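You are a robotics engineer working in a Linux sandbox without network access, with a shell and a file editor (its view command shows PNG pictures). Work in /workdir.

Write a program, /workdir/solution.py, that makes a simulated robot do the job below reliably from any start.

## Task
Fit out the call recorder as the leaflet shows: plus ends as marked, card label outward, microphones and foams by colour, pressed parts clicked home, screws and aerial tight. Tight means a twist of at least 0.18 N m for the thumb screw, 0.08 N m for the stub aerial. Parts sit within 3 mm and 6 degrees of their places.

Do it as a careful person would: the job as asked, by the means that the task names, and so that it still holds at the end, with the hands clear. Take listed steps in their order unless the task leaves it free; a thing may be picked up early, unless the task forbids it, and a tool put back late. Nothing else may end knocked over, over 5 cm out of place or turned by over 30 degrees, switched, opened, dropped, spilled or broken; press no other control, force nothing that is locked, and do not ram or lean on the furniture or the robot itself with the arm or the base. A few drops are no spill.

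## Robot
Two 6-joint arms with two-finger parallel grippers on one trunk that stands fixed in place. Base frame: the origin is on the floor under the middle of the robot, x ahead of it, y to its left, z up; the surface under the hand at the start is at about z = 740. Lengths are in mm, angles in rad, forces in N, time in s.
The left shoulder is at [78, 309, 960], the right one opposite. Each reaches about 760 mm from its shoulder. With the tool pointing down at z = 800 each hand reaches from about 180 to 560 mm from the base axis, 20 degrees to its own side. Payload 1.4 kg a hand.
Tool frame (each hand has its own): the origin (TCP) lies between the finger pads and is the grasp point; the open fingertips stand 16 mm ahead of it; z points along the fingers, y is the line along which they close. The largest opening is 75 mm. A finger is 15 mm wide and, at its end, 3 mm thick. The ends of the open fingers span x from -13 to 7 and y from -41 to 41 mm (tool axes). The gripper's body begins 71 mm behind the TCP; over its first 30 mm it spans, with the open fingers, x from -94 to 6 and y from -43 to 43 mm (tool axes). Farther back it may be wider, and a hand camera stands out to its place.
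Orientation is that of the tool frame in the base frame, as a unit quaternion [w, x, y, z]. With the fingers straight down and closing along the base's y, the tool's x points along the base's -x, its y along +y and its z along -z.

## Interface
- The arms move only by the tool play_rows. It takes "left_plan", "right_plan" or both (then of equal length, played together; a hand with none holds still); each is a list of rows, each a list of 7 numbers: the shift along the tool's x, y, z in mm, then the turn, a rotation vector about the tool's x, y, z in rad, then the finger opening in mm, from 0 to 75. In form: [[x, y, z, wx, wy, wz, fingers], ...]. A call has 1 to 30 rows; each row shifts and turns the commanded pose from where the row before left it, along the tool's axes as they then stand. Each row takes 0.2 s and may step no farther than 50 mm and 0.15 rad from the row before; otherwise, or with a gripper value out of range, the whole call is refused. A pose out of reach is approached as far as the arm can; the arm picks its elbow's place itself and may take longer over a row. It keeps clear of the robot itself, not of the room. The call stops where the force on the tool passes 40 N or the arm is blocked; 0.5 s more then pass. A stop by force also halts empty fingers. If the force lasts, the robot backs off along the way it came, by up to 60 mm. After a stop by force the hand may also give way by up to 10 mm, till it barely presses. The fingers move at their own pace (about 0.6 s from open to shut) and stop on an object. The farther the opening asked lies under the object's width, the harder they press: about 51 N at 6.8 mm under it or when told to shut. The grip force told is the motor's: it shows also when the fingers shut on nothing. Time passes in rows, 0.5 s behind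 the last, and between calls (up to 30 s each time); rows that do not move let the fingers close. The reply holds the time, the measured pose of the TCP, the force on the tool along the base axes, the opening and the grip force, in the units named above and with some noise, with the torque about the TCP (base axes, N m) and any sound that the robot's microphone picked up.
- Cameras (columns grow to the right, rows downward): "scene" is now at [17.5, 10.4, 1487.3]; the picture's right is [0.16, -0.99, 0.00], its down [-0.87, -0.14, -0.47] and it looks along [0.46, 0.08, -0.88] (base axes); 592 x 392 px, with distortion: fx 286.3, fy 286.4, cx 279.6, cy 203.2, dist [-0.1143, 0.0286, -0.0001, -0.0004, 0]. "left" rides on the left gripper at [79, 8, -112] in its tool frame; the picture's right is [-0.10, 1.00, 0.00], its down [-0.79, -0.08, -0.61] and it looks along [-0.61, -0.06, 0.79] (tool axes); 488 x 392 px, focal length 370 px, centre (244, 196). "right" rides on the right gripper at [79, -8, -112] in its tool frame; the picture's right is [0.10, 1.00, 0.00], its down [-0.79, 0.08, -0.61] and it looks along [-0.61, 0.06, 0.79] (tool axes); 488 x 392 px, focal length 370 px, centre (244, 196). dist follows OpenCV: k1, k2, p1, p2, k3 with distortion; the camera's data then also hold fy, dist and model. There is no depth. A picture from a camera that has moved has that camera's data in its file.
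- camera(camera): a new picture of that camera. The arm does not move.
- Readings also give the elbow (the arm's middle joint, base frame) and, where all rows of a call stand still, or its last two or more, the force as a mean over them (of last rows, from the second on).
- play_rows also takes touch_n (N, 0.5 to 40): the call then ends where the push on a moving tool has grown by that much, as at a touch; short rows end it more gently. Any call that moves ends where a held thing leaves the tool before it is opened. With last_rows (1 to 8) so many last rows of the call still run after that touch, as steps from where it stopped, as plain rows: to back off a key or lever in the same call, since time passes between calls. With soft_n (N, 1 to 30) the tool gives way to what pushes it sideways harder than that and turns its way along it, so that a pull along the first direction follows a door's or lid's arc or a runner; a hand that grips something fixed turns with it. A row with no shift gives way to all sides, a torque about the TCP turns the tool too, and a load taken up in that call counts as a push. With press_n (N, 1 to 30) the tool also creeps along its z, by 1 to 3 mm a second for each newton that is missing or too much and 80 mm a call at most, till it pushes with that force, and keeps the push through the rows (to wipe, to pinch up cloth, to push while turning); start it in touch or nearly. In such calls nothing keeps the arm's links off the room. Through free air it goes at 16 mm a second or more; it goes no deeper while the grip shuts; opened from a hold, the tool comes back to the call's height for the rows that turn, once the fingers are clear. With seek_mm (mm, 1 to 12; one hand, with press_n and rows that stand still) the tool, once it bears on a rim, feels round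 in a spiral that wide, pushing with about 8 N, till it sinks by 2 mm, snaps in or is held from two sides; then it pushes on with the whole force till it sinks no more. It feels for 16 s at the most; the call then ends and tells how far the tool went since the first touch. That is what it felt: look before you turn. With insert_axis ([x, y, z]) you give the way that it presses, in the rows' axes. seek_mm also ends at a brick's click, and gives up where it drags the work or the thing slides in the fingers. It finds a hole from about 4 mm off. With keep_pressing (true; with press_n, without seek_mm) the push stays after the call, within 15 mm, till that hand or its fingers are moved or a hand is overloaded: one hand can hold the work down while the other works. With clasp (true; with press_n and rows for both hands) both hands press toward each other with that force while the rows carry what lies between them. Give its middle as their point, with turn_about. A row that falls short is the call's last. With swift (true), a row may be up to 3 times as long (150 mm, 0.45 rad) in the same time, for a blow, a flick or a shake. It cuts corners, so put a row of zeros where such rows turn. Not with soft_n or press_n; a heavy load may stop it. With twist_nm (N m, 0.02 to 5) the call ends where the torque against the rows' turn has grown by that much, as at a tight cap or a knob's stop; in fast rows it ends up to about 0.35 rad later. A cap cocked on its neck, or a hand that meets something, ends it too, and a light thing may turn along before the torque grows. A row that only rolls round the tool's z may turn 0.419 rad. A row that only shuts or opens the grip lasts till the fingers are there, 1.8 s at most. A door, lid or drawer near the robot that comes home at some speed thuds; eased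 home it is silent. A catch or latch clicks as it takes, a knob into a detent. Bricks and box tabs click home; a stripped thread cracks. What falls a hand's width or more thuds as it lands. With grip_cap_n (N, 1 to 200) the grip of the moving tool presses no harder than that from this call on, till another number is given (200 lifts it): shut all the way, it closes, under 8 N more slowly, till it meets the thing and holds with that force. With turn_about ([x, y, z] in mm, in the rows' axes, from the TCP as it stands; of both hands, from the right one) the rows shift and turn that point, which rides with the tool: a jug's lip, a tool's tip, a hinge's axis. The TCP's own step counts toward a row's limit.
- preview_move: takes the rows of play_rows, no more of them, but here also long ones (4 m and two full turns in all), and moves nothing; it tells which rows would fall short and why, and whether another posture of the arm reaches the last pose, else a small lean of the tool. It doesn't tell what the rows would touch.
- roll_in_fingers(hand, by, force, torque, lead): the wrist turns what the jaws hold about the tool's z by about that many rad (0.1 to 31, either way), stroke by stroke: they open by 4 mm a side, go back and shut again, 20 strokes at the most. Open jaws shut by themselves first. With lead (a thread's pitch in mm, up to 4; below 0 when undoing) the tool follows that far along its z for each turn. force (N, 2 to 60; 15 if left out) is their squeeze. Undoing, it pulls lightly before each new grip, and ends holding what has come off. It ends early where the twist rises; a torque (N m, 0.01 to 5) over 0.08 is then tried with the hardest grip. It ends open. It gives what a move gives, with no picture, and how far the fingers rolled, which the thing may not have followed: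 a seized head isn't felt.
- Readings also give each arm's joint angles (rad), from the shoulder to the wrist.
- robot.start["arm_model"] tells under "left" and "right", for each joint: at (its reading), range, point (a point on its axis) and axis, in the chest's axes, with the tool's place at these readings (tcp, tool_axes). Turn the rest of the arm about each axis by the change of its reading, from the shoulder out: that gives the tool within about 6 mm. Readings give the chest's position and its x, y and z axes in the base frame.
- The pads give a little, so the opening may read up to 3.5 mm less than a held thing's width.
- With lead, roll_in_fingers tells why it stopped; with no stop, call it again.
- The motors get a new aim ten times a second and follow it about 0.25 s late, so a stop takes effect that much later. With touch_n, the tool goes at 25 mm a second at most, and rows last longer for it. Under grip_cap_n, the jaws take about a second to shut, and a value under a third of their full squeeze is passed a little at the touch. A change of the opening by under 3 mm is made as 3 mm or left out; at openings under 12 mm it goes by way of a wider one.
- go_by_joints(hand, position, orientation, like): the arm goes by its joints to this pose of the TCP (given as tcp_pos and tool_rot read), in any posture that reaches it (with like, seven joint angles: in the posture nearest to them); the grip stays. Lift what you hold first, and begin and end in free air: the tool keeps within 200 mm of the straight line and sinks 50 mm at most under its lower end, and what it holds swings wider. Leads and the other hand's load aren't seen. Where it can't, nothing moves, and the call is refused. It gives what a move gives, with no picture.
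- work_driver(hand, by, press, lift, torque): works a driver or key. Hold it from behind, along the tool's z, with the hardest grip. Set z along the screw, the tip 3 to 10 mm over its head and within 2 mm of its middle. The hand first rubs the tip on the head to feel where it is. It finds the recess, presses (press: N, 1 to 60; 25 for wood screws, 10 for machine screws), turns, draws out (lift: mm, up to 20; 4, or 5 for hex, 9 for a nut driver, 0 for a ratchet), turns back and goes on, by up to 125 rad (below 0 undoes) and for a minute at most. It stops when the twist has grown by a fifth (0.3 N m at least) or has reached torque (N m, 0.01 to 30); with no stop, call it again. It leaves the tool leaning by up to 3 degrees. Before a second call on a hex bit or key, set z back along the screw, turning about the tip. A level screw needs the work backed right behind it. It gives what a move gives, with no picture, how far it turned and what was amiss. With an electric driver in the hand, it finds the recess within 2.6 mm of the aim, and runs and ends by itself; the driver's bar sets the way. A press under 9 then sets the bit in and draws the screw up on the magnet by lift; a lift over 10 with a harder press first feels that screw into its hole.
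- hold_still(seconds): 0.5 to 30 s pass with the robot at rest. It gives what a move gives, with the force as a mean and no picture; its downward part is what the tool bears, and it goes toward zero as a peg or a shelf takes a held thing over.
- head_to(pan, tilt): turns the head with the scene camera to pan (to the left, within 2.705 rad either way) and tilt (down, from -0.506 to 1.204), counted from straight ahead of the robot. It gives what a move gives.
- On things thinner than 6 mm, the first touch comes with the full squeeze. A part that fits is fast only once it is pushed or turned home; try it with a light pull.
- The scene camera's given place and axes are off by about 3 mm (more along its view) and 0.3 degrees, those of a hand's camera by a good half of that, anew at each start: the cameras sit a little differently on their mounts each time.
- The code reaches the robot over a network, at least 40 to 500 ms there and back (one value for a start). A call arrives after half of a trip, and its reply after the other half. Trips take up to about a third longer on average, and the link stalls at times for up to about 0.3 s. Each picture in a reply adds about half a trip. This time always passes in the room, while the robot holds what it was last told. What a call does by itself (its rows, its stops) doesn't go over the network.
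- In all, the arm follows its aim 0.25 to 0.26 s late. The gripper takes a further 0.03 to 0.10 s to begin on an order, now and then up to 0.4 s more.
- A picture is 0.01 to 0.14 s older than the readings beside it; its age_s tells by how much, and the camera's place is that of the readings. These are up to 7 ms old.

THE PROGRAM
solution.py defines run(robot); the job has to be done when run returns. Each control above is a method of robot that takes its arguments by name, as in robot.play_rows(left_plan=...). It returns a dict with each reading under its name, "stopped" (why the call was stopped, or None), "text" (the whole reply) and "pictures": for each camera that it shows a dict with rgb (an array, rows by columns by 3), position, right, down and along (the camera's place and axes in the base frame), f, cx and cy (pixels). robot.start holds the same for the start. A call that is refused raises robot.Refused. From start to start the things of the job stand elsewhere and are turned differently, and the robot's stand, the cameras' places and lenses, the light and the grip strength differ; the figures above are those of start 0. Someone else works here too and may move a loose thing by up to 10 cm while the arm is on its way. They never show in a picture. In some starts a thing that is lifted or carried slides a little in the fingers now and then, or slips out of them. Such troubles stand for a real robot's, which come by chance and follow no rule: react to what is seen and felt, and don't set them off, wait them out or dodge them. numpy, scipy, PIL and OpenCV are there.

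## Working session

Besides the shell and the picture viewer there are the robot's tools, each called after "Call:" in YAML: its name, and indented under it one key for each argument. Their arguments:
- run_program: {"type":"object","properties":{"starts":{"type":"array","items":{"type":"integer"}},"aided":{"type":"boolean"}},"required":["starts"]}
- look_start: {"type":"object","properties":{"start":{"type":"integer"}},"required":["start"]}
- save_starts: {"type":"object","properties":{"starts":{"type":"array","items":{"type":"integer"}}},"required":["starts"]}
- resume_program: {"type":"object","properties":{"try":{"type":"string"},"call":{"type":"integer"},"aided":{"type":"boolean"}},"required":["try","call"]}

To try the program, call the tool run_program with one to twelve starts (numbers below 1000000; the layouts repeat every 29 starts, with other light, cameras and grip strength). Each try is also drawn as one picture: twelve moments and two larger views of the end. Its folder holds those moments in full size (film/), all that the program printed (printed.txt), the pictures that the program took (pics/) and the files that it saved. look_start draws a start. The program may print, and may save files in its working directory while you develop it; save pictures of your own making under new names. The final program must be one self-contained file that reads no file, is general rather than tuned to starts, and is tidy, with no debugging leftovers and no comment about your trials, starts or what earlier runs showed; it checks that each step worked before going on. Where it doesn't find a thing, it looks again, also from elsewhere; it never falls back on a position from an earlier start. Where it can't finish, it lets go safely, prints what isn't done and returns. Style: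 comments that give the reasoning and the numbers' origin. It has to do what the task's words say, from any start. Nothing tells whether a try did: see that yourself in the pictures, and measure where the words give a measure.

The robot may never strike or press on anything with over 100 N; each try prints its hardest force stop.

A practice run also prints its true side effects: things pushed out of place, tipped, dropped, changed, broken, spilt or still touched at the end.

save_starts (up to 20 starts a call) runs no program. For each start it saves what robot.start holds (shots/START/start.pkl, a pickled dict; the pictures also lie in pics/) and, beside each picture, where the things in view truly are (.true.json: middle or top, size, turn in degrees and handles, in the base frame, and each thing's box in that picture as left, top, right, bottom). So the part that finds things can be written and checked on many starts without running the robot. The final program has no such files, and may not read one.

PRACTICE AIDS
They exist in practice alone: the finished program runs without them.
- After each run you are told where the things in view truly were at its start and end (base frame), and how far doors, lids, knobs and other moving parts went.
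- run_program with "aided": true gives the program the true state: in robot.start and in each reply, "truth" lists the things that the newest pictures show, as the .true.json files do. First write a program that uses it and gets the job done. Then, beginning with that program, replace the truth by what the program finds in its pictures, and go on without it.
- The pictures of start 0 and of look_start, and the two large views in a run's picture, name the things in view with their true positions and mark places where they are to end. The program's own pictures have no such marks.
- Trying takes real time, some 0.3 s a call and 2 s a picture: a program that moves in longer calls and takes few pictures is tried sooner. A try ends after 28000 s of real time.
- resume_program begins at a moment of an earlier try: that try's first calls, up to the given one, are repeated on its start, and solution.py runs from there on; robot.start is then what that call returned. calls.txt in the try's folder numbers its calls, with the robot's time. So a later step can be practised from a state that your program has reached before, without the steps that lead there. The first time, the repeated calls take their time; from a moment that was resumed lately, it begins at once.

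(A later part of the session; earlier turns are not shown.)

```bash
cd /workdir; ls -la . dev tmp runs; cat dev/p1_math.py dev/p3_vision.py
```

```text
.:
total 40
drwxr-xr-x  8 agent agent 4096 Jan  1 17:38 .
drwxr-xr-x 22 root  root  4096 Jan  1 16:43 ..
drwxr-xr-x  3 agent agent 4096 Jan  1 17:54 dev
drwxr-xr-x  2 agent agent 4096 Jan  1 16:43 pics
drwxr-xr-x  9 agent agent 4096 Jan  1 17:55 runs
drwxr-xr-x 31 agent agent 4096 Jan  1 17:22 shots
-rw-r--r--  1 agent agent 2509 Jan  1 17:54 solution.py
drwxr-xr-x  3 agent agent 4096 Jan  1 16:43 start0
drwxr-xr-x  2 agent agent 4096 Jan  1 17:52 tmp

dev:
total 72
drwxr-xr-x 3 agent agent  4096 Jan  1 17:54 .
drwxr-xr-x 8 agent agent  4096 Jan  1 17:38 ..
drwxr-xr-x 2 agent agent  4096 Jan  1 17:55 __pycache__
-rw-r--r-- 1 agent agent  1862 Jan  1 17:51 ba.py
-rw-r--r-- 1 agent agent  5481 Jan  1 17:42 base0.py
-rw-r--r-- 1 agent agent  1044 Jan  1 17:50 dv.py
-rw-r--r-- 1 agent agent  2642 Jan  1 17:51 gm.py
-rw-r--r-- 1 agent agent  4291 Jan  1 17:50 p1_math.py
-rw-r--r-- 1 agent agent 10808 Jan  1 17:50 p3_vision.py
-rw-r--r-- 1 agent agent 13156 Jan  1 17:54 p4_arm.py
-rw-r--r-- 1 agent agent   734 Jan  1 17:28 sheet.py

runs:
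total 36
drwxr-xr-x 9 agent agent 4096 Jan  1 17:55 .
drwxr-xr-x 8 agent agent 4096 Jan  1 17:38 ..
drwxr-xr-x 3 agent agent 4096 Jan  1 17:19 002_start1
drwxr-xr-x 4 agent agent 4096 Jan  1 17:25 004_start4
drwxr-xr-x 4 agent agent 4096 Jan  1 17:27 005_start4
drwxr-xr-x 4 agent agent 4096 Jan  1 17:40 006_start4
drwxr-xr-x 4 agent agent 4096 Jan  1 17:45 007_start15
drwxr-xr-x 4 agent agent 4096 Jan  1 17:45 007_start23
drwxr-xr-x 4 agent agent 4096 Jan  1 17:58 008_start16

tmp:
total 915036
drwxr-xr-x 2 agent agent      4096 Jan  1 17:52 .
drwxr-xr-x 8 agent agent      4096 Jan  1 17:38 ..
-rw-r--r-- 1 agent agent    966924 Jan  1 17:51 a.png
-rw-r--r-- 1 agent agent       557 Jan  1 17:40 an1.py
-rw-r--r-- 1 agent agent   1692924 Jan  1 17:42 b.png
-rw-r--r-- 1 agent agent       522 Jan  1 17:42 ba.pkl
-rw-r--r-- 1 agent agent      2607 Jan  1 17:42 ba.py
-rw-r--r-- 1 agent agent 454970197 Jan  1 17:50 cal1.pkl
-rw-r--r-- 1 agent agent      1937 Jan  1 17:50 cal1.py
-rw-r--r-- 1 agent agent 466123387 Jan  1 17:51 cal2.pkl
-rw-r--r-- 1 agent agent       416 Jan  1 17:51 cal2.py
-rw-r--r-- 1 agent agent   1165030 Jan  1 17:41 f_left.png
-rw-r--r-- 1 agent agent   1193724 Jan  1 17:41 f_right.png
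-rw-r--r-- 1 agent agent       789 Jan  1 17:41 fing.py
-rw-r--r-- 1 agent agent      1425 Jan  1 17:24 kin0.py
-rw-r--r-- 1 agent agent      2385 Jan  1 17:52 kin1.py
-rw-r--r-- 1 agent agent      1293 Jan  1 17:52 kin2.py
-rw-r--r-- 1 agent agent      1005 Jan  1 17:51 ortho.py
-rw-r--r-- 1 agent agent   2282008 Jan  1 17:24 sheet0.png
-rw-r--r-- 1 agent agent   2167174 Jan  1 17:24 sheet1.png
-rw-r--r-- 1 agent agent   2184487 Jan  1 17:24 sheet2.png
-rw-r--r-- 1 agent agent   2229897 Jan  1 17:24 sheet3.png
-rw-r--r-- 1 agent agent   1925157 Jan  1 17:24 sheet4.png
-rw-r--r-- 1 agent agent       928 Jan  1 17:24 survey.py
-rw-r--r-- 1 agent agent      1860 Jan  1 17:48 tri.py
import cv2
import numpy as np
from scipy.spatial.transform import Rotation

# ---------------------------------------------------------------- geometry
# Poses are 4 x 4 matrices, lengths are in mm and angles in rad.
X, Y, Z = np.eye(3)


def unit(v):
    v = np.asarray(v, float)
    return v / (np.linalg.norm(v, axis=-1, keepdims=True) + 1e-12)


def norm(v):
    return float(np.linalg.norm(v))


def shift(*p):
    T = np.eye(4)
    T[:3, 3] = p if len(p) == 3 else p[0]
    return T


def turn(vector):
    T = np.eye(4)
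    T[:3, :3] = cv2.Rodrigues(np.asarray(vector, float))[0]
    return T


def frame(x, z, origin):
    """The pose with this z axis, and its x axis as near to x as can be."""
    z = unit(z)
    y = unit(np.cross(z, x))
    T = shift(origin)
    T[:3, :3] = np.array([np.cross(y, z), y, z]).T
    return T


def inv(T):
    out = np.eye(4)
    out[:3, :3] = T[:3, :3].T
    out[:3, 3] = -T[:3, :3].T @ T[:3, 3]
    return out


def apply(T, points):
    return np.asarray(points, float) @ T[:3, :3].T + T[:3, 3]


def rotvec(T):
    return Rotation.from_matrix(T[:3, :3]).as_rotvec()


def nudge(x):
    """The pose of a shift x[:3] and a rotation vector x[3:6]."""
    T = turn(x[3:6])
    T[:3, 3] = x[:3]
    return T


def gap(A, B):
    """Shift and turn from pose A to pose B, in A's axes."""
    D = inv(A) @ B
    return np.r_[D[:3, 3], rotvec(D)]


def yaw_of(T):
    return float(np.arctan2(T[1, 0], T[0, 0]))


def wrap(angle):
    return (angle + np.pi) % (2 * np.pi) - np.pi


def circle(radius, centre, n=24):
    a = 2 * np.pi * np.arange(n) / n
    return np.c_[radius * np.cos(a), radius * np.sin(a), np.zeros(n)] + centre


class Mesh:
    """Convex coloured faces. Faces that are not 'sure' hide what lies behind
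    them, but their edges are not looked for in a picture."""

    def __init__(self):
        self.faces, self.colour, self.sure = [], [], []

    def face(self, points, colour, sure=True):
        self.faces.append(np.asarray(points, float))
        self.colour.append(colour)
        self.sure.append(sure)

    def loft(self, rings, colours, sure=True):
        """Skin over rings (anticlockwise seen from the last one). One colour
        for each band; the two ends come first and last. None leaves it out."""
        rings = np.asarray(rings, float)
        if colours[0] is not None:
            self.face(rings[0][::-1], colours[0], sure)
        for a, b, colour in zip(rings, rings[1:], colours[1:]):
            for i in range(len(a) if colour is not None else 0):
                self.face([a[i - 1], a[i], b[i], b[i - 1]], colour, sure)
        if colours[-1] is not None:
            self.face(rings[-1], colours[-1], sure)

    def box(self, xs, ys, zs, colour, sure=True):
        (x0, x1), (y0, y1) = sorted(xs), sorted(ys)
        self.loft([[(x0, y0, z), (x1, y0, z), (x1, y1, z), (x0, y1, z)] for z in zs], [colour] * 3, sure)

    def lathe(self, profile, colours, centre=(0, 0), sure=True):
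        """A body of revolution from (radius, height) pairs."""
        self.loft([circle(r, (*centre, z)) for r, z in profile], colours, sure)

    def patch(self, xs, ys, z, colour, sure=True):
        (x0, x1), (y0, y1) = sorted(xs), sorted(ys)
        self.face([(x0, y0, z), (x1, y0, z), (x1, y1, z), (x0, y1, z)], colour, sure)

    def done(self):
        self.colour = np.array(self.colour, np.float32)
        self.points = np.vstack(self.faces)
        self.start = np.cumsum([0] + [len(f) for f in self.faces])
        self.normal = unit([np.cross(f, np.roll(f, -1, 0)).sum(0) for f in self.faces])
        owners = {}
        for k, f in enumerate(self.faces):
            keys = [tuple(p) for p in f.round(3)]
            for i in range(len(f) if self.sure[k] else 0):
                edge = (self.start[k] + (i - 1) % len(f), self.start[k] + i)
                owners.setdefault(frozenset((keys[i - 1], keys[i])), [edge]).append(k)
        self.edge = np.array([o[0] for o in owners.values()], int).reshape(-1, 2)
        self.sides = np.array([(o[1], o[-1]) for o in owners.values()], int).reshape(-1, 2)
        a, b = self.sides.T
        self.sharp = ((a == b) | ((self.normal[a] * self.normal[b]).sum(1) < 0.8)
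                      | (self.colour[a] != self.colour[b]).any(1))
        return self
from p1_math import *

# ------------------------------------------------------------------ vision
# Things are found by drawing their models into a picture and moving them till
# the drawn edges lie on the picture's edges.
MAT = np.float32((180, 166, 136))   # pictures are scaled so that the table has this colour
# Brightness and two colour differences; colour weighs more as shading spares it.
OPPONENT = np.float32([[0.33, 0.34, 0.33], [0.9, -0.9, 0], [0.4, 0.4, -0.8]])


class View:
    """A picture as a pinhole camera at `pose` (x right, y down, z along) sees it."""

    def __init__(self, rgb, f, centre, pose):
        self.rgb, self.f, self.centre, self.pose = rgb, f, np.array(centre, float), pose
        self.size = np.array(rgb.shape[1::-1])
        self.tones = rgb @ OPPONENT.T
        self.robot = []     # (mesh, pose in the camera's frame) of robot parts in view

    def pixels(self, local):
        return self.f * local[..., :2] / np.maximum(local[..., 2:], 1.0) + self.centre

    def project(self, points):
        return self.pixels(apply(inv(self.pose), points))

    def rays(self, uv):
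        uv = (np.asarray(uv, float) - self.centre) / self.f
        return np.concatenate([uv, np.ones_like(uv[..., :1])], -1) @ self.pose[:3, :3].T

    def at_height(self, uv, z):
        d = self.rays(uv)
        return self.pose[:3, 3] + d * (z - self.pose[2, 3]) / np.minimum(d[..., 2:], -1e-3)

    def window(self, mesh, pose, margin):
        """Corners of the part of the picture that holds this mesh."""
        uv = self.project(apply(pose, mesh.points))
        low = np.clip(uv.min(0) - margin, 0, self.size - 2).astype(int)
        return low, np.clip(uv.max(0) + margin + 1, low + 2, self.size).astype(int)


class Drawing:
    """What a view would show of items = [(mesh, pose), ...] and the robot.
    owner is the item's index, -1 for the table and -2 for the robot."""

    def __init__(self, view, items, window=None, zoom=1):
        self.low, high = window or (np.zeros(2, int), view.size)
        shape = tuple((high - self.low)[::-1] * zoom)
        self.f = view.f * zoom
        self.centre = (view.centre - self.low + 0.5) * zoom - 0.5
        self.near = np.zeros(shape, np.float32)     # 1 / depth
        self.owner = np.full(shape, -1, np.int16)
        self.rgb = np.empty(shape + (3,), np.float32)
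        self.rgb[:] = MAT
        self.up = view.pose[2, :3]
        back = inv(view.pose)
        for k, (mesh, pose) in enumerate(items):
            self.add(mesh, back @ pose, k)
        for mesh, local in view.robot:
            self.add(mesh, local, -2)

    def add(self, mesh, local, owner):
        P = apply(local, mesh.points)
        N = mesh.normal @ local[:3, :3].T
        first = mesh.start[:-1]
        away = (N * P[first]).sum(1)
        uv = self.f * P[:, :2] / np.maximum(P[:, 2:], 5.0) + self.centre
        size = self.near.shape[::-1]
        low = np.clip(np.floor(np.minimum.reduceat(uv, first)), 0, size).astype(int)
        high = np.clip(np.ceil(np.maximum.reduceat(uv, first)) + 1, 0, size).astype(int)
        shown = (away < -1e-3) & (high > low).all(1) & (np.minimum.reduceat(P[:, 2], first) > 5)
        colour = mesh.colour * (0.72 + 0.28 * N @ self.up)[:, None]    # the light comes from above
        for k in np.flatnonzero(shown):
            (u0, v0), (u1, v1) = low[k], high[k]
            mask = np.zeros((v1 - v0, u1 - u0), np.uint8)
            corners = (uv[mesh.start[k]:mesh.start[k + 1]] - low[k]) * 16
            cv2.fillConvexPoly(mask, np.rint(corners).astype(np.int32), 1, shift=4)
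            a, b, c = N[k] / away[k]
            near = ((np.arange(u0, u1) - self.centre[0]) * (a / self.f)
                    + ((np.arange(v0, v1) - self.centre[1]) * (b / self.f) + c)[:, None])
            near = np.minimum(near, 1 / P[mesh.start[k]:mesh.start[k + 1], 2].min())
            area = np.s_[v0:v1, u0:u1]
            wins = (mask > 0) & (near > self.near[area])
            self.near[area][wins] = near[wins]
            self.owner[area][wins] = owner
            self.rgb[area][wins] = colour[k]

    def read(self, layer, uv):
        uv = np.clip(np.rint(uv - self.low).astype(int), 0, np.array(layer.shape[1::-1]) - 1)
        return layer[uv[..., 1], uv[..., 0]]


def sample(image, uv):
    uv = uv.astype(np.float32)
    return cv2.remap(image, uv[..., 0], uv[..., 1], cv2.INTER_LINEAR, borderMode=cv2.BORDER_REPLICATE)


def likeness(seen, wanted, level):
    """0..1: how well colour steps `seen` match the steps `wanted` where the
    picture has the brightness `level`."""
    size, due = np.linalg.norm(seen, axis=-1), np.linalg.norm(wanted, axis=-1)
    cos = (seen * wanted).sum(-1) / (size * due + 1e-6)
    strong = size ** 2 / (size ** 2 + (0.16 * due + 0.03 * level + 2) ** 2)
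    return strong * np.maximum(cos, 0) ** 2


class Outline:
    """Points on the edges of items[index] that a view should show, each with
    the colour step that is to be expected across it."""

    def __init__(self, view, items, index, margin=12, most=450):
        self.view = view
        mesh, pose = items[index]
        local = inv(view.pose) @ pose
        P = apply(local, mesh.points)
        front = (mesh.normal @ local[:3, :3].T * P[mesh.start[:-1]]).sum(1) < 0
        a, b = front[mesh.sides].T
        ends = mesh.edge[((a != b) | (mesh.sharp & a)) & (P[mesh.edge, 2].min(1) > 10)]
        uv = view.pixels(P)
        span = uv[ends[:, 1]] - uv[ends[:, 0]]
        length = np.minimum(np.linalg.norm(span, axis=1), 600) + 1e-6
        total = np.r_[0, np.cumsum(length)]
        along = np.arange(0.7, total[-1], np.clip(total[-1] / 1500, 1.5, 3))
        k = np.searchsorted(total, along) - 1
        self.ends, self.share = ends[k], ((along - total[k]) / length[k])[:, None]
        self.normal = unit(span[k]) @ [[0, 1], [-1, 0]]
        self.lay_on(mesh)
        seen = apply(local, self.points)
        self.uv = view.pixels(seen)

        drawing = Drawing(view, items, view.window(mesh, pose, margin + 4))
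        across = self.uv[:, None] + self.normal[:, None] * np.array([-1.6, 1.6])[:, None]
        tones = drawing.read(drawing.rgb, across) @ OPPONENT.T
        self.step = tones[:, 1] - tones[:, 0]
        owner = drawing.read(drawing.owner, across)
        hidden = cv2.dilate((drawing.owner == -2).astype(np.uint8), np.ones((5, 5), np.uint8))
        keep = np.flatnonzero(
            (drawing.read(drawing.near, across).min(1) * (seen[:, 2] - 2.5) < 1) & (owner == index).any(1)
            & (np.linalg.norm(self.step, axis=1) > 12) & (drawing.read(hidden, self.uv) == 0)
            & ((self.uv > 3) & (self.uv < view.size - 4)).all(1))
        if len(keep) > most:
            keep = keep[np.linspace(0, len(keep) - 1, most).astype(int)]
        for name in ("ends", "share", "normal", "points", "uv", "step"):
            setattr(self, name, getattr(self, name)[keep])
        self.count = len(keep)

    def lay_on(self, mesh):
        self.points = (1 - self.share) * mesh.points[self.ends[:, 0]] + self.share * mesh.points[self.ends[:, 1]]

    def slide(self, reach, best=3):
        """The likeliest shifts in the picture, within `reach` px, of the outline as a whole."""
        pick = np.s_[::max(1, self.count // 160)]
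        stride = 1.0 if reach <= 10 else 2.0
        line = np.arange(-reach, reach + 0.1, stride)
        shifts = np.stack(np.meshgrid(line, line), -1).reshape(-1, 2)
        soft = cv2.GaussianBlur(self.view.tones, (0, 0), 0.6 * stride)
        at = self.uv[pick] + shifts[:, None]
        a, b = (sample(soft, at + s * stride * self.normal[pick]) for s in (-1.1, 1.1))
        score = likeness(b - a, self.step[pick], (a + b)[..., 0] / 2).mean(1).reshape(len(line), -1)
        peaks = np.flatnonzero(score >= cv2.dilate(score, np.ones((5, 5), np.uint8)))
        peaks = peaks[np.argsort(-score.ravel()[peaks])[:best]]
        return [(float(score.ravel()[k]), shifts[k]) for k in peaks]

    def search(self, reach):
        """Finds up to four edges across each point, to a fraction of a pixel."""
        s = np.arange(-reach - 1.5, reach + 1.6, 0.5)
        at = self.uv[:, None] + self.normal[:, None] * s[:, None]
        side = self.normal[:, None, ::-1] * (0.8, -0.8)
        line = sum(sample(self.view.tones, at + k * side) for k in (-1, 0, 1)) / 3
        steps, s = line[:, 4:] - line[:, :-4], s[2:-2]
        rise = (steps * unit(self.step)[:, None]).sum(-1)
        left, mid, right = rise[:, :-2], rise[:, 1:-1], rise[:, 2:]
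        quality = likeness(steps, self.step[:, None], line[:, 2:-2, 0])[:, 1:-1] * ((mid >= left) & (mid > right))
        exact = s[1:-1] + 0.25 * (right - left) / np.maximum(2 * mid - left - right, 1e-6)
        top = np.argsort(-quality, axis=1)[:, :4]
        self.quality = np.take_along_axis(quality, top, 1)
        self.found = np.clip(np.take_along_axis(exact, top, 1), -reach - 1, reach + 1)

    def offsets(self, local):
        return ((self.view.pixels(apply(local, self.points)) - self.uv) * self.normal).sum(1)

    def match(self, offsets, blur):
        """Each point's miss in px and its weight, taking edges within about `blur` px."""
        miss = offsets[:, None] - self.found
        w = self.quality * np.exp(-0.5 * (miss / blur) ** 2)
        total = w.sum(1) + 1e-9
        return (w * miss).sum(1) / total, total / (total + 0.25)

    def support(self, offsets):
        """The share of the outline that lies on a fitting edge."""
        miss = offsets[:, None] - self.found
        return float((self.quality * np.exp(-0.5 * (miss / 1.1) ** 2)).max(1).mean())


def settle(outlines, place, x, spread, blurs):
    """Least squares on edges. place(x) gives each outline's pose in its
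    camera's frame; x is drawn toward zero with the deviations `spread`.
    Returns x, each outline's support and the covariance of x."""
    spread = np.asarray(spread, float)
    tiny = np.minimum(spread, 1.0) * 1e-3

    def offsets(x):
        return [o.offsets(T) for o, T in zip(outlines, place(x))]

    for k, blur in enumerate(blurs):
        now = offsets(x)
        if k % 3 == 0:
            J = np.array([(np.concatenate(offsets(x + d)) - np.concatenate(now)) / d.sum()
                          for d in np.diag(tiny)]).T
        miss, weight = (np.concatenate(v) for v in zip(*(o.match(d, blur) for o, d in zip(outlines, now))))
        # Neighbouring points err together, so each counts for less than its own 0.3 px.
        weight = weight / (1.0 + blur ** 2)
        H = J.T @ (J * weight[:, None]) + np.diag(spread ** -2)
        x = x - np.linalg.solve(H, J.T @ (weight * miss) + x / spread ** 2)
    return x, [o.support(d) for o, d in zip(outlines, offsets(x))], np.linalg.inv(H)


WIDE = (3.5, 3, 2.5, 2, 1.6, 1.3, 1, 1, 0.8)
NARROW = (1.5, 1.2, 1, 0.8, 0.7, 0.7)
```

```bash
cd /workdir; cat dev/p4_arm.py dev/gm.py
```

```text
from p1_math import *

# --------------------------------------------------------------------- arm
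# Joint angles q are counted from the posture with the upper arm upright and
# the tool straight down; the lengths are those of robot.start["arm_model"].
HALF = np.pi / 2
LOW = np.array([-2.58, -1.536, 0.035 - HALF, -1.536 - HALF, -1.536, -2.059])
HIGH = np.array([2.58, 2.059, 3.054 - HALF, 1.536 - HALF, 1.536, 2.059])
LINKS = [(Z, (0, 0, 0)), (Y, (20, 0, 0)), (Y, (0, 0, 264)), (Y, (245, 0, 60)), (X, (0, 0, -74)), (Z, (0, 0, 0))]
DOWN = turn(np.pi * Y)
FLANGE = DOWN @ shift(44, 0, 166.3)
FOREARM, BEND = np.hypot(245, 60), np.arctan2(245, 60)
TABLE = 740.0
# The hand cameras' mean places on the tool; each start's own is measured.
MOUNT = {"left": shift(78.8, 7.85, -112.25) @ turn((-0.4962, -0.5475, 1.6018)),
         "right": shift(78.95, -7.55, -112.8) @ turn((-0.5335, -0.4838, 1.4157))}
# Measured on the joints: stiffness in N mm / rad, the lag behind the command
# that friction causes, and half the play between motor and link, in rad.
STIFF = np.array([80, 80, 80, 10, 10, 10]) * 1e3
DRAG = np.array([7.5, 22, 15, 15, 15, 15]) * 1e-3
PLAY = np.array([3, 0, 0, 0, 1.5, 1.5]) * 1e-3


def chain(q):
    """The six joints' frames and the tool's, seen from the arm's foot."""
    frames, T = [], np.eye(4)
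    for (axis, offset), angle in zip(LINKS, q):
        step = turn(axis * angle)
        step[:3, 3] = offset
        T = T @ step
        frames.append(T)
    return frames + [T @ FLANGE]


def angles(T):
    """The inverse of chain() with the elbow up; None out of reach."""
    wrist = T[:3, 3] - T[:3, :3] @ (44, 0, 166.3)
    swing = np.arctan2(wrist[1], wrist[0])
    M = (turn(-swing * Z) @ T @ DOWN)[:3, :3]
    pitch = np.arctan2(M[0, 2], M[2, 2])
    x, z = np.hypot(*wrist[:2]) - 20 + 74 * np.sin(pitch), wrist[2] + 74 * np.cos(pitch)
    cos = (x * x + z * z - 264 ** 2 - FOREARM ** 2) / (2 * 264 * FOREARM)
    if abs(cos) > 1:
        return None
    elbow = np.arccos(cos)
    shoulder = np.arctan2(x, z) - np.arctan2(FOREARM * np.sin(elbow), 264 + FOREARM * cos)
    return np.array([swing, shoulder, elbow - BEND, pitch - shoulder - elbow + BEND,
                     np.arcsin(np.clip(-M[1, 2], -1, 1)), np.arctan2(M[1, 0], M[1, 1])])


def slack(q):
    """How far a posture is from the joints' ends and from the stretched elbow."""
    return float(min((q - LOW).min(), (HIGH - q).min(), q[2] + BEND - 0.12))


def finger_balls():
    """Balls (x, y, z, radius) that fill the finger on the +y side when shut."""
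    balls = []
    for z in (14.7, 10, 5, 0, -6, -13, -21, -30, -40, -50, -60):
        far, inner, outer = (np.interp(z, (-62, -52, -11, 11, 16), v) for v in
                             ((-82, -72, -30, -10, -3), (3.5, 3.5, 0.3, 0, 0), (23, 22.5, 7, 3, 2)))
        r = (outer - inner) / 2
        balls += [(x, inner + r, z, r) for x in np.linspace(far + r, 5.5 - r, int((5.5 - far) / (4 + r)) + 1)]
    return np.array(balls)


FINGER = finger_balls()
PALM = np.array([(x, y, -86, 15) for x in (-79, -56, -33, -9) for y in (-29, -10, 10, 29)]
                + [(x, y, z, 4) for x in (-90, 2) for y in np.linspace(-40, 40, 7) for z in (-75, -97)]
                + [(-44, 0, z, 34) for z in (-115, -140, -166)]
                + [(x, 0, -124, 10) for x in range(-5, 80, 14)]       # the camera's stalk
                + [(86, 0, -122, 26)], float)                         # the camera, on either hand


def hand_balls(opening):
    finger = FINGER + (0, opening / 2, 0, 0)
    return np.vstack([finger, finger * (1, -1, 1, 1), PALM])


def moved(T, balls):
    return np.c_[apply(T, balls[:, :3]), balls[:, 3]]


class Obstacles:
    """Boxes and cylinders, as (pose, half sizes, is round), and the table."""

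    def __init__(self, solids, balls=None):
        self.poses = np.array([s[0] for s in solids]).reshape(-1, 4, 4)
        self.half = np.array([s[1] for s in solids], float).reshape(-1, 3)
        self.round = np.array([s[2] for s in solids], bool)
        self.reach = np.linalg.norm(self.half, axis=1)
        self.top = self.poses[:, 2, 3] + (np.abs(self.poses[:, 2, :3]) * self.half).sum(1)
        self.balls = balls      # the other arm

    def distances(self, balls, far=40.0):
        """Each ball's distance from the nearest obstacle, `far` at most."""
        p, r = balls[:, :3], balls[:, 3]
        out = np.minimum(p[:, 2] - TABLE, far + r)
        low = np.flatnonzero(p[:, 2] - r < self.top.max(initial=0) + far)
        if len(low):
            centre = p[low].mean(0)
            size = (np.linalg.norm(p[low] - centre, axis=1) + r[low]).max() + far
            k = np.flatnonzero(np.linalg.norm(self.poses[:, :3, 3] - centre, axis=1) < self.reach + size)
            if len(k):
                local = np.abs((p[low] - self.poses[k, None, :3, 3]) @ self.poses[k, :3, :3])
                local[self.round[k], :, 0] = np.hypot(local[..., 0], local[..., 1])[self.round[k]]
                local[self.round[k], :, 1] = -1e3
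                d = local - self.half[k, None]
                d = np.sqrt((np.maximum(d, 0) ** 2).sum(-1)) + np.minimum(d.max(-1), 0)
                out[low] = np.minimum(out[low], d.min(0))
        if self.balls is not None:
            # The robot keeps its arms apart by itself; 20 mm more spares it that.
            big = np.flatnonzero((r > 9) | (np.arange(len(r)) % 6 == 0))
            apart = np.linalg.norm(p[big, None] - self.balls[:, :3], axis=-1) - self.balls[:, 3]
            out[big] = np.minimum(out[big], apart.min(1) - 20)
        return out - r

    def clearance(self, balls):
        return float(self.distances(balls).min())


class Arm:
    """One arm. All poses are true ones: the readings' errors (a zero offset on
    each joint, a misplaced foot) are measured by eye and kept in `error`."""

    def __init__(self, robot, name):
        self.robot, self.name = robot, name
        self.side = 1 if name == "left" else -1
        self.stand = shift(60, 300 * self.side, 960)
        self.error = np.zeros(12)
        self.mount = MOUNT[name]
        self.drag = DRAG.copy()
        self.grip = 75.0
        self.held, self.hold = None, None       # a thing and its pose on the tool
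        self.q = np.zeros(6)
        self.heard = ""
        self.take(robot.start)
        self.aim = self.motors.copy()           # the commanded joint angles

    def take(self, reply):
        """Reads a reply. The tool's place has a finer step than the angles, so it refines them."""
        s, a = self.side, reply[self.name + "_joint angles"]
        q = np.array([-s * a[0], a[1], a[3] - HALF, a[4] - HALF, s * (a[5] - HALF), s * a[6]])
        miss = np.array(reply[self.name + "_tcp_pos"]) - (self.stand @ chain(q)[-1])[:3, 3]
        J = self.jacobian(q, np.zeros(12))[:3]
        self.motors = q + np.clip(J.T @ np.linalg.solve(J @ J.T + 500 ** 2 * np.eye(3), miss), -5e-4, 5e-4)
        self.q = np.clip(self.q, self.motors - PLAY, self.motors + PLAY)
        self.width = reply[self.name + "_grip_width"]
        self.squeeze = reply[self.name + "_grip_force"]
        self.force = np.array(reply[self.name + "_force"])
        self.reply = reply

    def frames(self, q, error=None):
        error = self.error if error is None else error
        foot = self.stand @ nudge(error[6:])
        return [foot @ F for F in chain(q + error[:6])]

    def tool(self, q=None):
        return self.frames(self.q if q is None else q)[-1]

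    def solve(self, T, margin=0.07):
        """The readings that put the tool at T, if it can go there."""
        q = angles(inv(self.stand @ nudge(self.error[6:])) @ T)
        if q is None or slack(q) < margin or slack(q - self.error[:6]) < margin:
            return None
        return q - self.error[:6]

    def jacobian(self, q, error=None, point=(0, 0, 0)):
        """Shift of a point of the tool, and its turn, for each joint (base axes)."""
        frames = self.frames(q, error)
        p = apply(frames[-1], point)
        axes = np.array([F[:3, :3] @ axis for F, (axis, _) in zip(frames, LINKS)])
        return np.vstack([np.cross(axes, p - np.array([F[:3, 3] for F in frames[:6]])).T, axes.T])

    def balls(self, q, opening=None, load=None):
        """The arm as balls, with those of a load (given on the tool)."""
        frames = self.frames(q)
        shoulder, elbow, wrist, bend = (frames[k][:3, 3] for k in (1, 2, 3, 4))
        links = [(*(a + (b - a) * t), 48) for a, b in ((shoulder, elbow), (elbow, wrist)) for t in np.linspace(0.2, 1, 5)]
        links.append((*(bend + 40 * frames[3][:3, 0]), 42))
        hand = hand_balls(self.grip if opening is None else opening)
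        return np.vstack([moved(frames[-1], hand if load is None else np.vstack([hand, load])), links])

    def play(self, aims, **options):
        """Sends commanded joint angles as rows, cut to the rows' limits."""
        rows, last = [], self.aim
        T = chain(last)[-1]
        for aim in aims:
            n = int(max(np.abs(aim - last).max() / 0.12, 1e-9)) + 1
            while True:
                poses = [chain(last + (aim - last) * k / n)[-1] for k in range(1, n + 1)]
                steps = [gap(A, B) for A, B in zip([T] + poses, poses)]
                if all(norm(s[:3]) < 48 and norm(s[3:]) < 0.145 for s in steps):
                    break
                n += 1
            rows += [[*map(float, s), float(self.grip)] for s in steps]
            last, T = aim, poses[-1]
        self.aim = last.copy()
        for k in range(0, len(rows), 30):
            self.take(self.robot.play_rows(**{self.name + "_plan": rows[k:k + 30]}, **options))
            self.heard += self.reply["text"]
            if self.reply["stopped"]:
                self.aim = self.motors.copy()
                return False
        return True

    def resync(self):
        """Rows are relative, so after a stop the command is set anew, in free air."""
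        T = self.stand @ chain(self.motors)[-1]
        x, y, z, w = Rotation.from_matrix(T[:3, :3]).as_quat()
        aim = self.motors.copy()
        self.take(self.robot.go_by_joints(hand=self.name, position=T[:3, 3].tolist(), orientation=[w, x, y, z]))
        self.aim = aim

    def follow(self, path, rest=2):
        """Goes along joint angles, leading each joint by its friction."""
        aims, lead, last = [], np.clip(self.aim - self.q, -self.drag - PLAY, self.drag + PLAY), self.q
        for q in path:
            lead = np.where(np.abs(q - last) > 1e-3, np.sign(q - last) * (0.85 * self.drag + PLAY), lead)
            aims.append(q + lead)
            last = q
        return self.play(aims + aims[-1:] * rest)

    def line(self, T, step=15.0, start=None):
        """Joint angles along the straight way to T; None if it leaves the reach."""
        start = self.tool() if start is None else start
        way = gap(start, T)
        n = int(max(norm(way[:3]) / step, norm(way[3:]) / 0.08)) + 1
        path = [self.solve(start @ nudge(way * k / n), 0.03) for k in range(1, n + 1)]
        return None if any(q is None for q in path) else path

    def trim(self, T, tolerance=0.5, point=(0, 0, 0), tries=5, loose=2.5):
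        """Works a point of the tool to its place at T, within `tolerance` sideways.
        A joint that has to turn back must first cross its friction, which is
        known less well than a further step, so as few as possible do."""
        for _ in range(tries + 1):
            now = self.tool()
            miss = np.r_[apply(T, point) - apply(now, point), rotvec(T @ inv(now))]
            good = norm(miss[:2]) < tolerance and abs(miss[2]) < loose and norm(miss[3:]) < 0.02
            if good or _ == tries:
                return good
            # 0.5 mm sideways weighs as much as 1.5 mm in height or 0.012 rad.
            weight = np.array([2, 2, 0.7, 80, 80, 80])
            J, lead = self.jacobian(self.q, point=point) * weight[:, None], self.aim - self.motors
            plans = []
            for joints in ([3, 4], [1, 3, 4], [0, 3, 4], [2, 3, 4], [3, 4, 5], [1, 2, 3, 4], [0, 1, 2, 3],
                           [0, 3, 4, 5], [0, 1, 3, 4, 5], [0, 1, 2, 3, 4, 5]):
                step = np.zeros(6)
                A = J[:, joints]
                step[joints] = np.linalg.solve(A.T @ A + 400 * np.eye(len(joints)), A.T @ (miss * weight))
                step[np.abs(step) < 6e-4] = 0
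                back = np.abs(np.sign(step) * self.drag - lead) * (step != 0)
                doubt = np.linalg.norm(J, axis=0) * (8e-4 * (step != 0) + 0.06 * back)
                plans.append((norm(J @ step - miss * weight) ** 2 + norm(doubt) ** 2, step))
            step = min(plans, key=lambda p: p[0])[1]
            way = np.sign(step)
            onward = way * lead > 0.6 * self.drag
            motors = self.q + step + way * PLAY
            aim = np.where(step == 0, self.aim, motors + np.where(onward, lead, 0.85 * way * self.drag))
            # A joint that did not move at all is held by more friction than was thought.
            self.play([aim, aim])

    def set_grip(self, opening, **options):
        self.grip = opening
        return self.play([self.aim], **options)
"""parametric models for calibration"""
from p1_math import *
G=dict(L=115,W=81,wall=29.5,deck=42,dy=39.5,t=3,floor=9.8,bx=103,by=-21,bz=31,bw=9,bin=94,hr=3.2,sx=86,sy=60,sr=15,shr=6,
 px0=-50,px1=14,py0=4.5,py1=-41.5,pl=6,pw=2,rx=66,ry=2.5,rz=19,rro=12.5,rri=10,cx=66,cy=-45,cz=23,cl=15,cw=4,sl=12.5,sw=1.5,
 c0=-60,c1=4,postx=20,posty=14,postz=21,postl=3,postt=1,conx=26,cont=2,conw=7,conz=30,studr=3.2,z0=4,slit=0.5,
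 ft=16,fx=5.3,fx0=-3,fz1=11,fx1=-10,fy0=2,fy1=3,fz2=-11,fx2=-30,fy2=7,fi2=0.3,fz3=-52,fx3=-72,fy3=22.5,fi3=3.5,fz4=-62,fx4=-82,fy4=23)
GREEN=(72,84,48);GREY=(140,132,120);DARK=(35,34,33);RED=(165,45,35);YELLOW=(190,150,30);STEEL=(150,145,135);BRASS=(150,110,35);FINGER=(50,48,46);HOLE=(12,13,10)
def case(G):
    g=type('g',(),G);m=Mesh()
    m.box((-g.L,g.L),(g.dy+g.slit,g.W),(g.z0,g.deck),GREEN)
    rect=lambda d,z:[(-g.L+d,-g.W+d,z),(g.L-d,-g.W+d,z),(g.L-d,g.dy-d,z),(-g.L+d,g.dy-d,z)]
    m.loft([rect(0,g.z0),rect(0,g.wall),rect(g.t,g.wall),rect(g.t,g.floor)],[None,GREEN,GREEN,GREEN,GREY])
    for s,c in((-1,RED),(1,YELLOW)):
        m.box((s*g.bin,s*(g.L-g.t)),(g.by-g.bw,g.by+g.bw),(g.floor,g.bz),GREEN)
        m.face(circle(g.hr,(s*g.bx,g.by,g.bz+.1)),HOLE)
        m.face(circle(g.sr,(s*g.sx,g.sy,g.deck+.1),32),c)
        m.face(circle(g.shr,(s*g.sx,g.sy,g.deck+.2)),HOLE)
    m.lathe([(g.studr,g.deck),(g.studr,49)],[None,BRASS,BRASS],(0,g.sy))
    for x,cx in((g.px0,g.c0),(g.px1,g.c1)):
        for y in(g.py0,g.py1):
            m.patch((x-g.pl,x+g.pl),(y-g.pw,y+g.pw),g.floor+.1,RED)
            m.patch((x-g.pw,x+g.pw),(y-g.pl,y+g.pl),g.floor+.1,RED)
            for a in(-1,1):
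                m.box((cx+a*g.conx,cx+a*(g.conx+g.cont)),(y-g.conw,y+g.conw),(g.floor,g.conz),STEEL,False)
                for b in(-1,1):
                    m.box((cx+a*g.postx-g.postl,cx+a*g.postx+g.postl),(y+b*g.posty-g.postt,y+b*g.posty+g.postt),(g.floor,g.postz),DARK)
    m.lathe([(g.rro,g.floor),(g.rro,g.rz),(g.rri,g.rz),(g.rri,g.floor+.1)],[None,DARK,DARK,DARK,(90,85,78)],(g.rx,g.ry))
    m.box((g.cx-g.cl,g.cx+g.cl),(g.cy-g.cw,g.cy+g.cw),(g.floor,g.cz),(170,165,155),False)
    m.patch((g.cx-g.sl,g.cx+g.sl),(g.cy-g.sw,g.cy+g.sw),g.cz+.1,DARK)
    return m.done()
def finger(G,s):
    g=type('g',(),G);m=Mesh()
    secs=[(g.fz4,g.fx4,g.fi3,g.fy4),(g.fz3,g.fx3,g.fi3,g.fy3),(g.fz2,g.fx2,g.fi2,g.fy2),(g.fz1,g.fx1,0,g.fy1),(g.ft,g.fx0,0,g.fy0)]
    m.loft([[(x,s*a,z),(g.fx,s*a,z),(g.fx,s*b,z),(x,s*b,z)][::s] for z,x,a,b in secs],[FINGER]*6)
    if s<0: m.box((-2,7),(-22,35),(-72,-62.5),FINGER,False)
    return m.done()
def body():
    m=Mesh();m.box((-90,3),(-43,43),(-105,-72),FINGER,False);return m.done()
```

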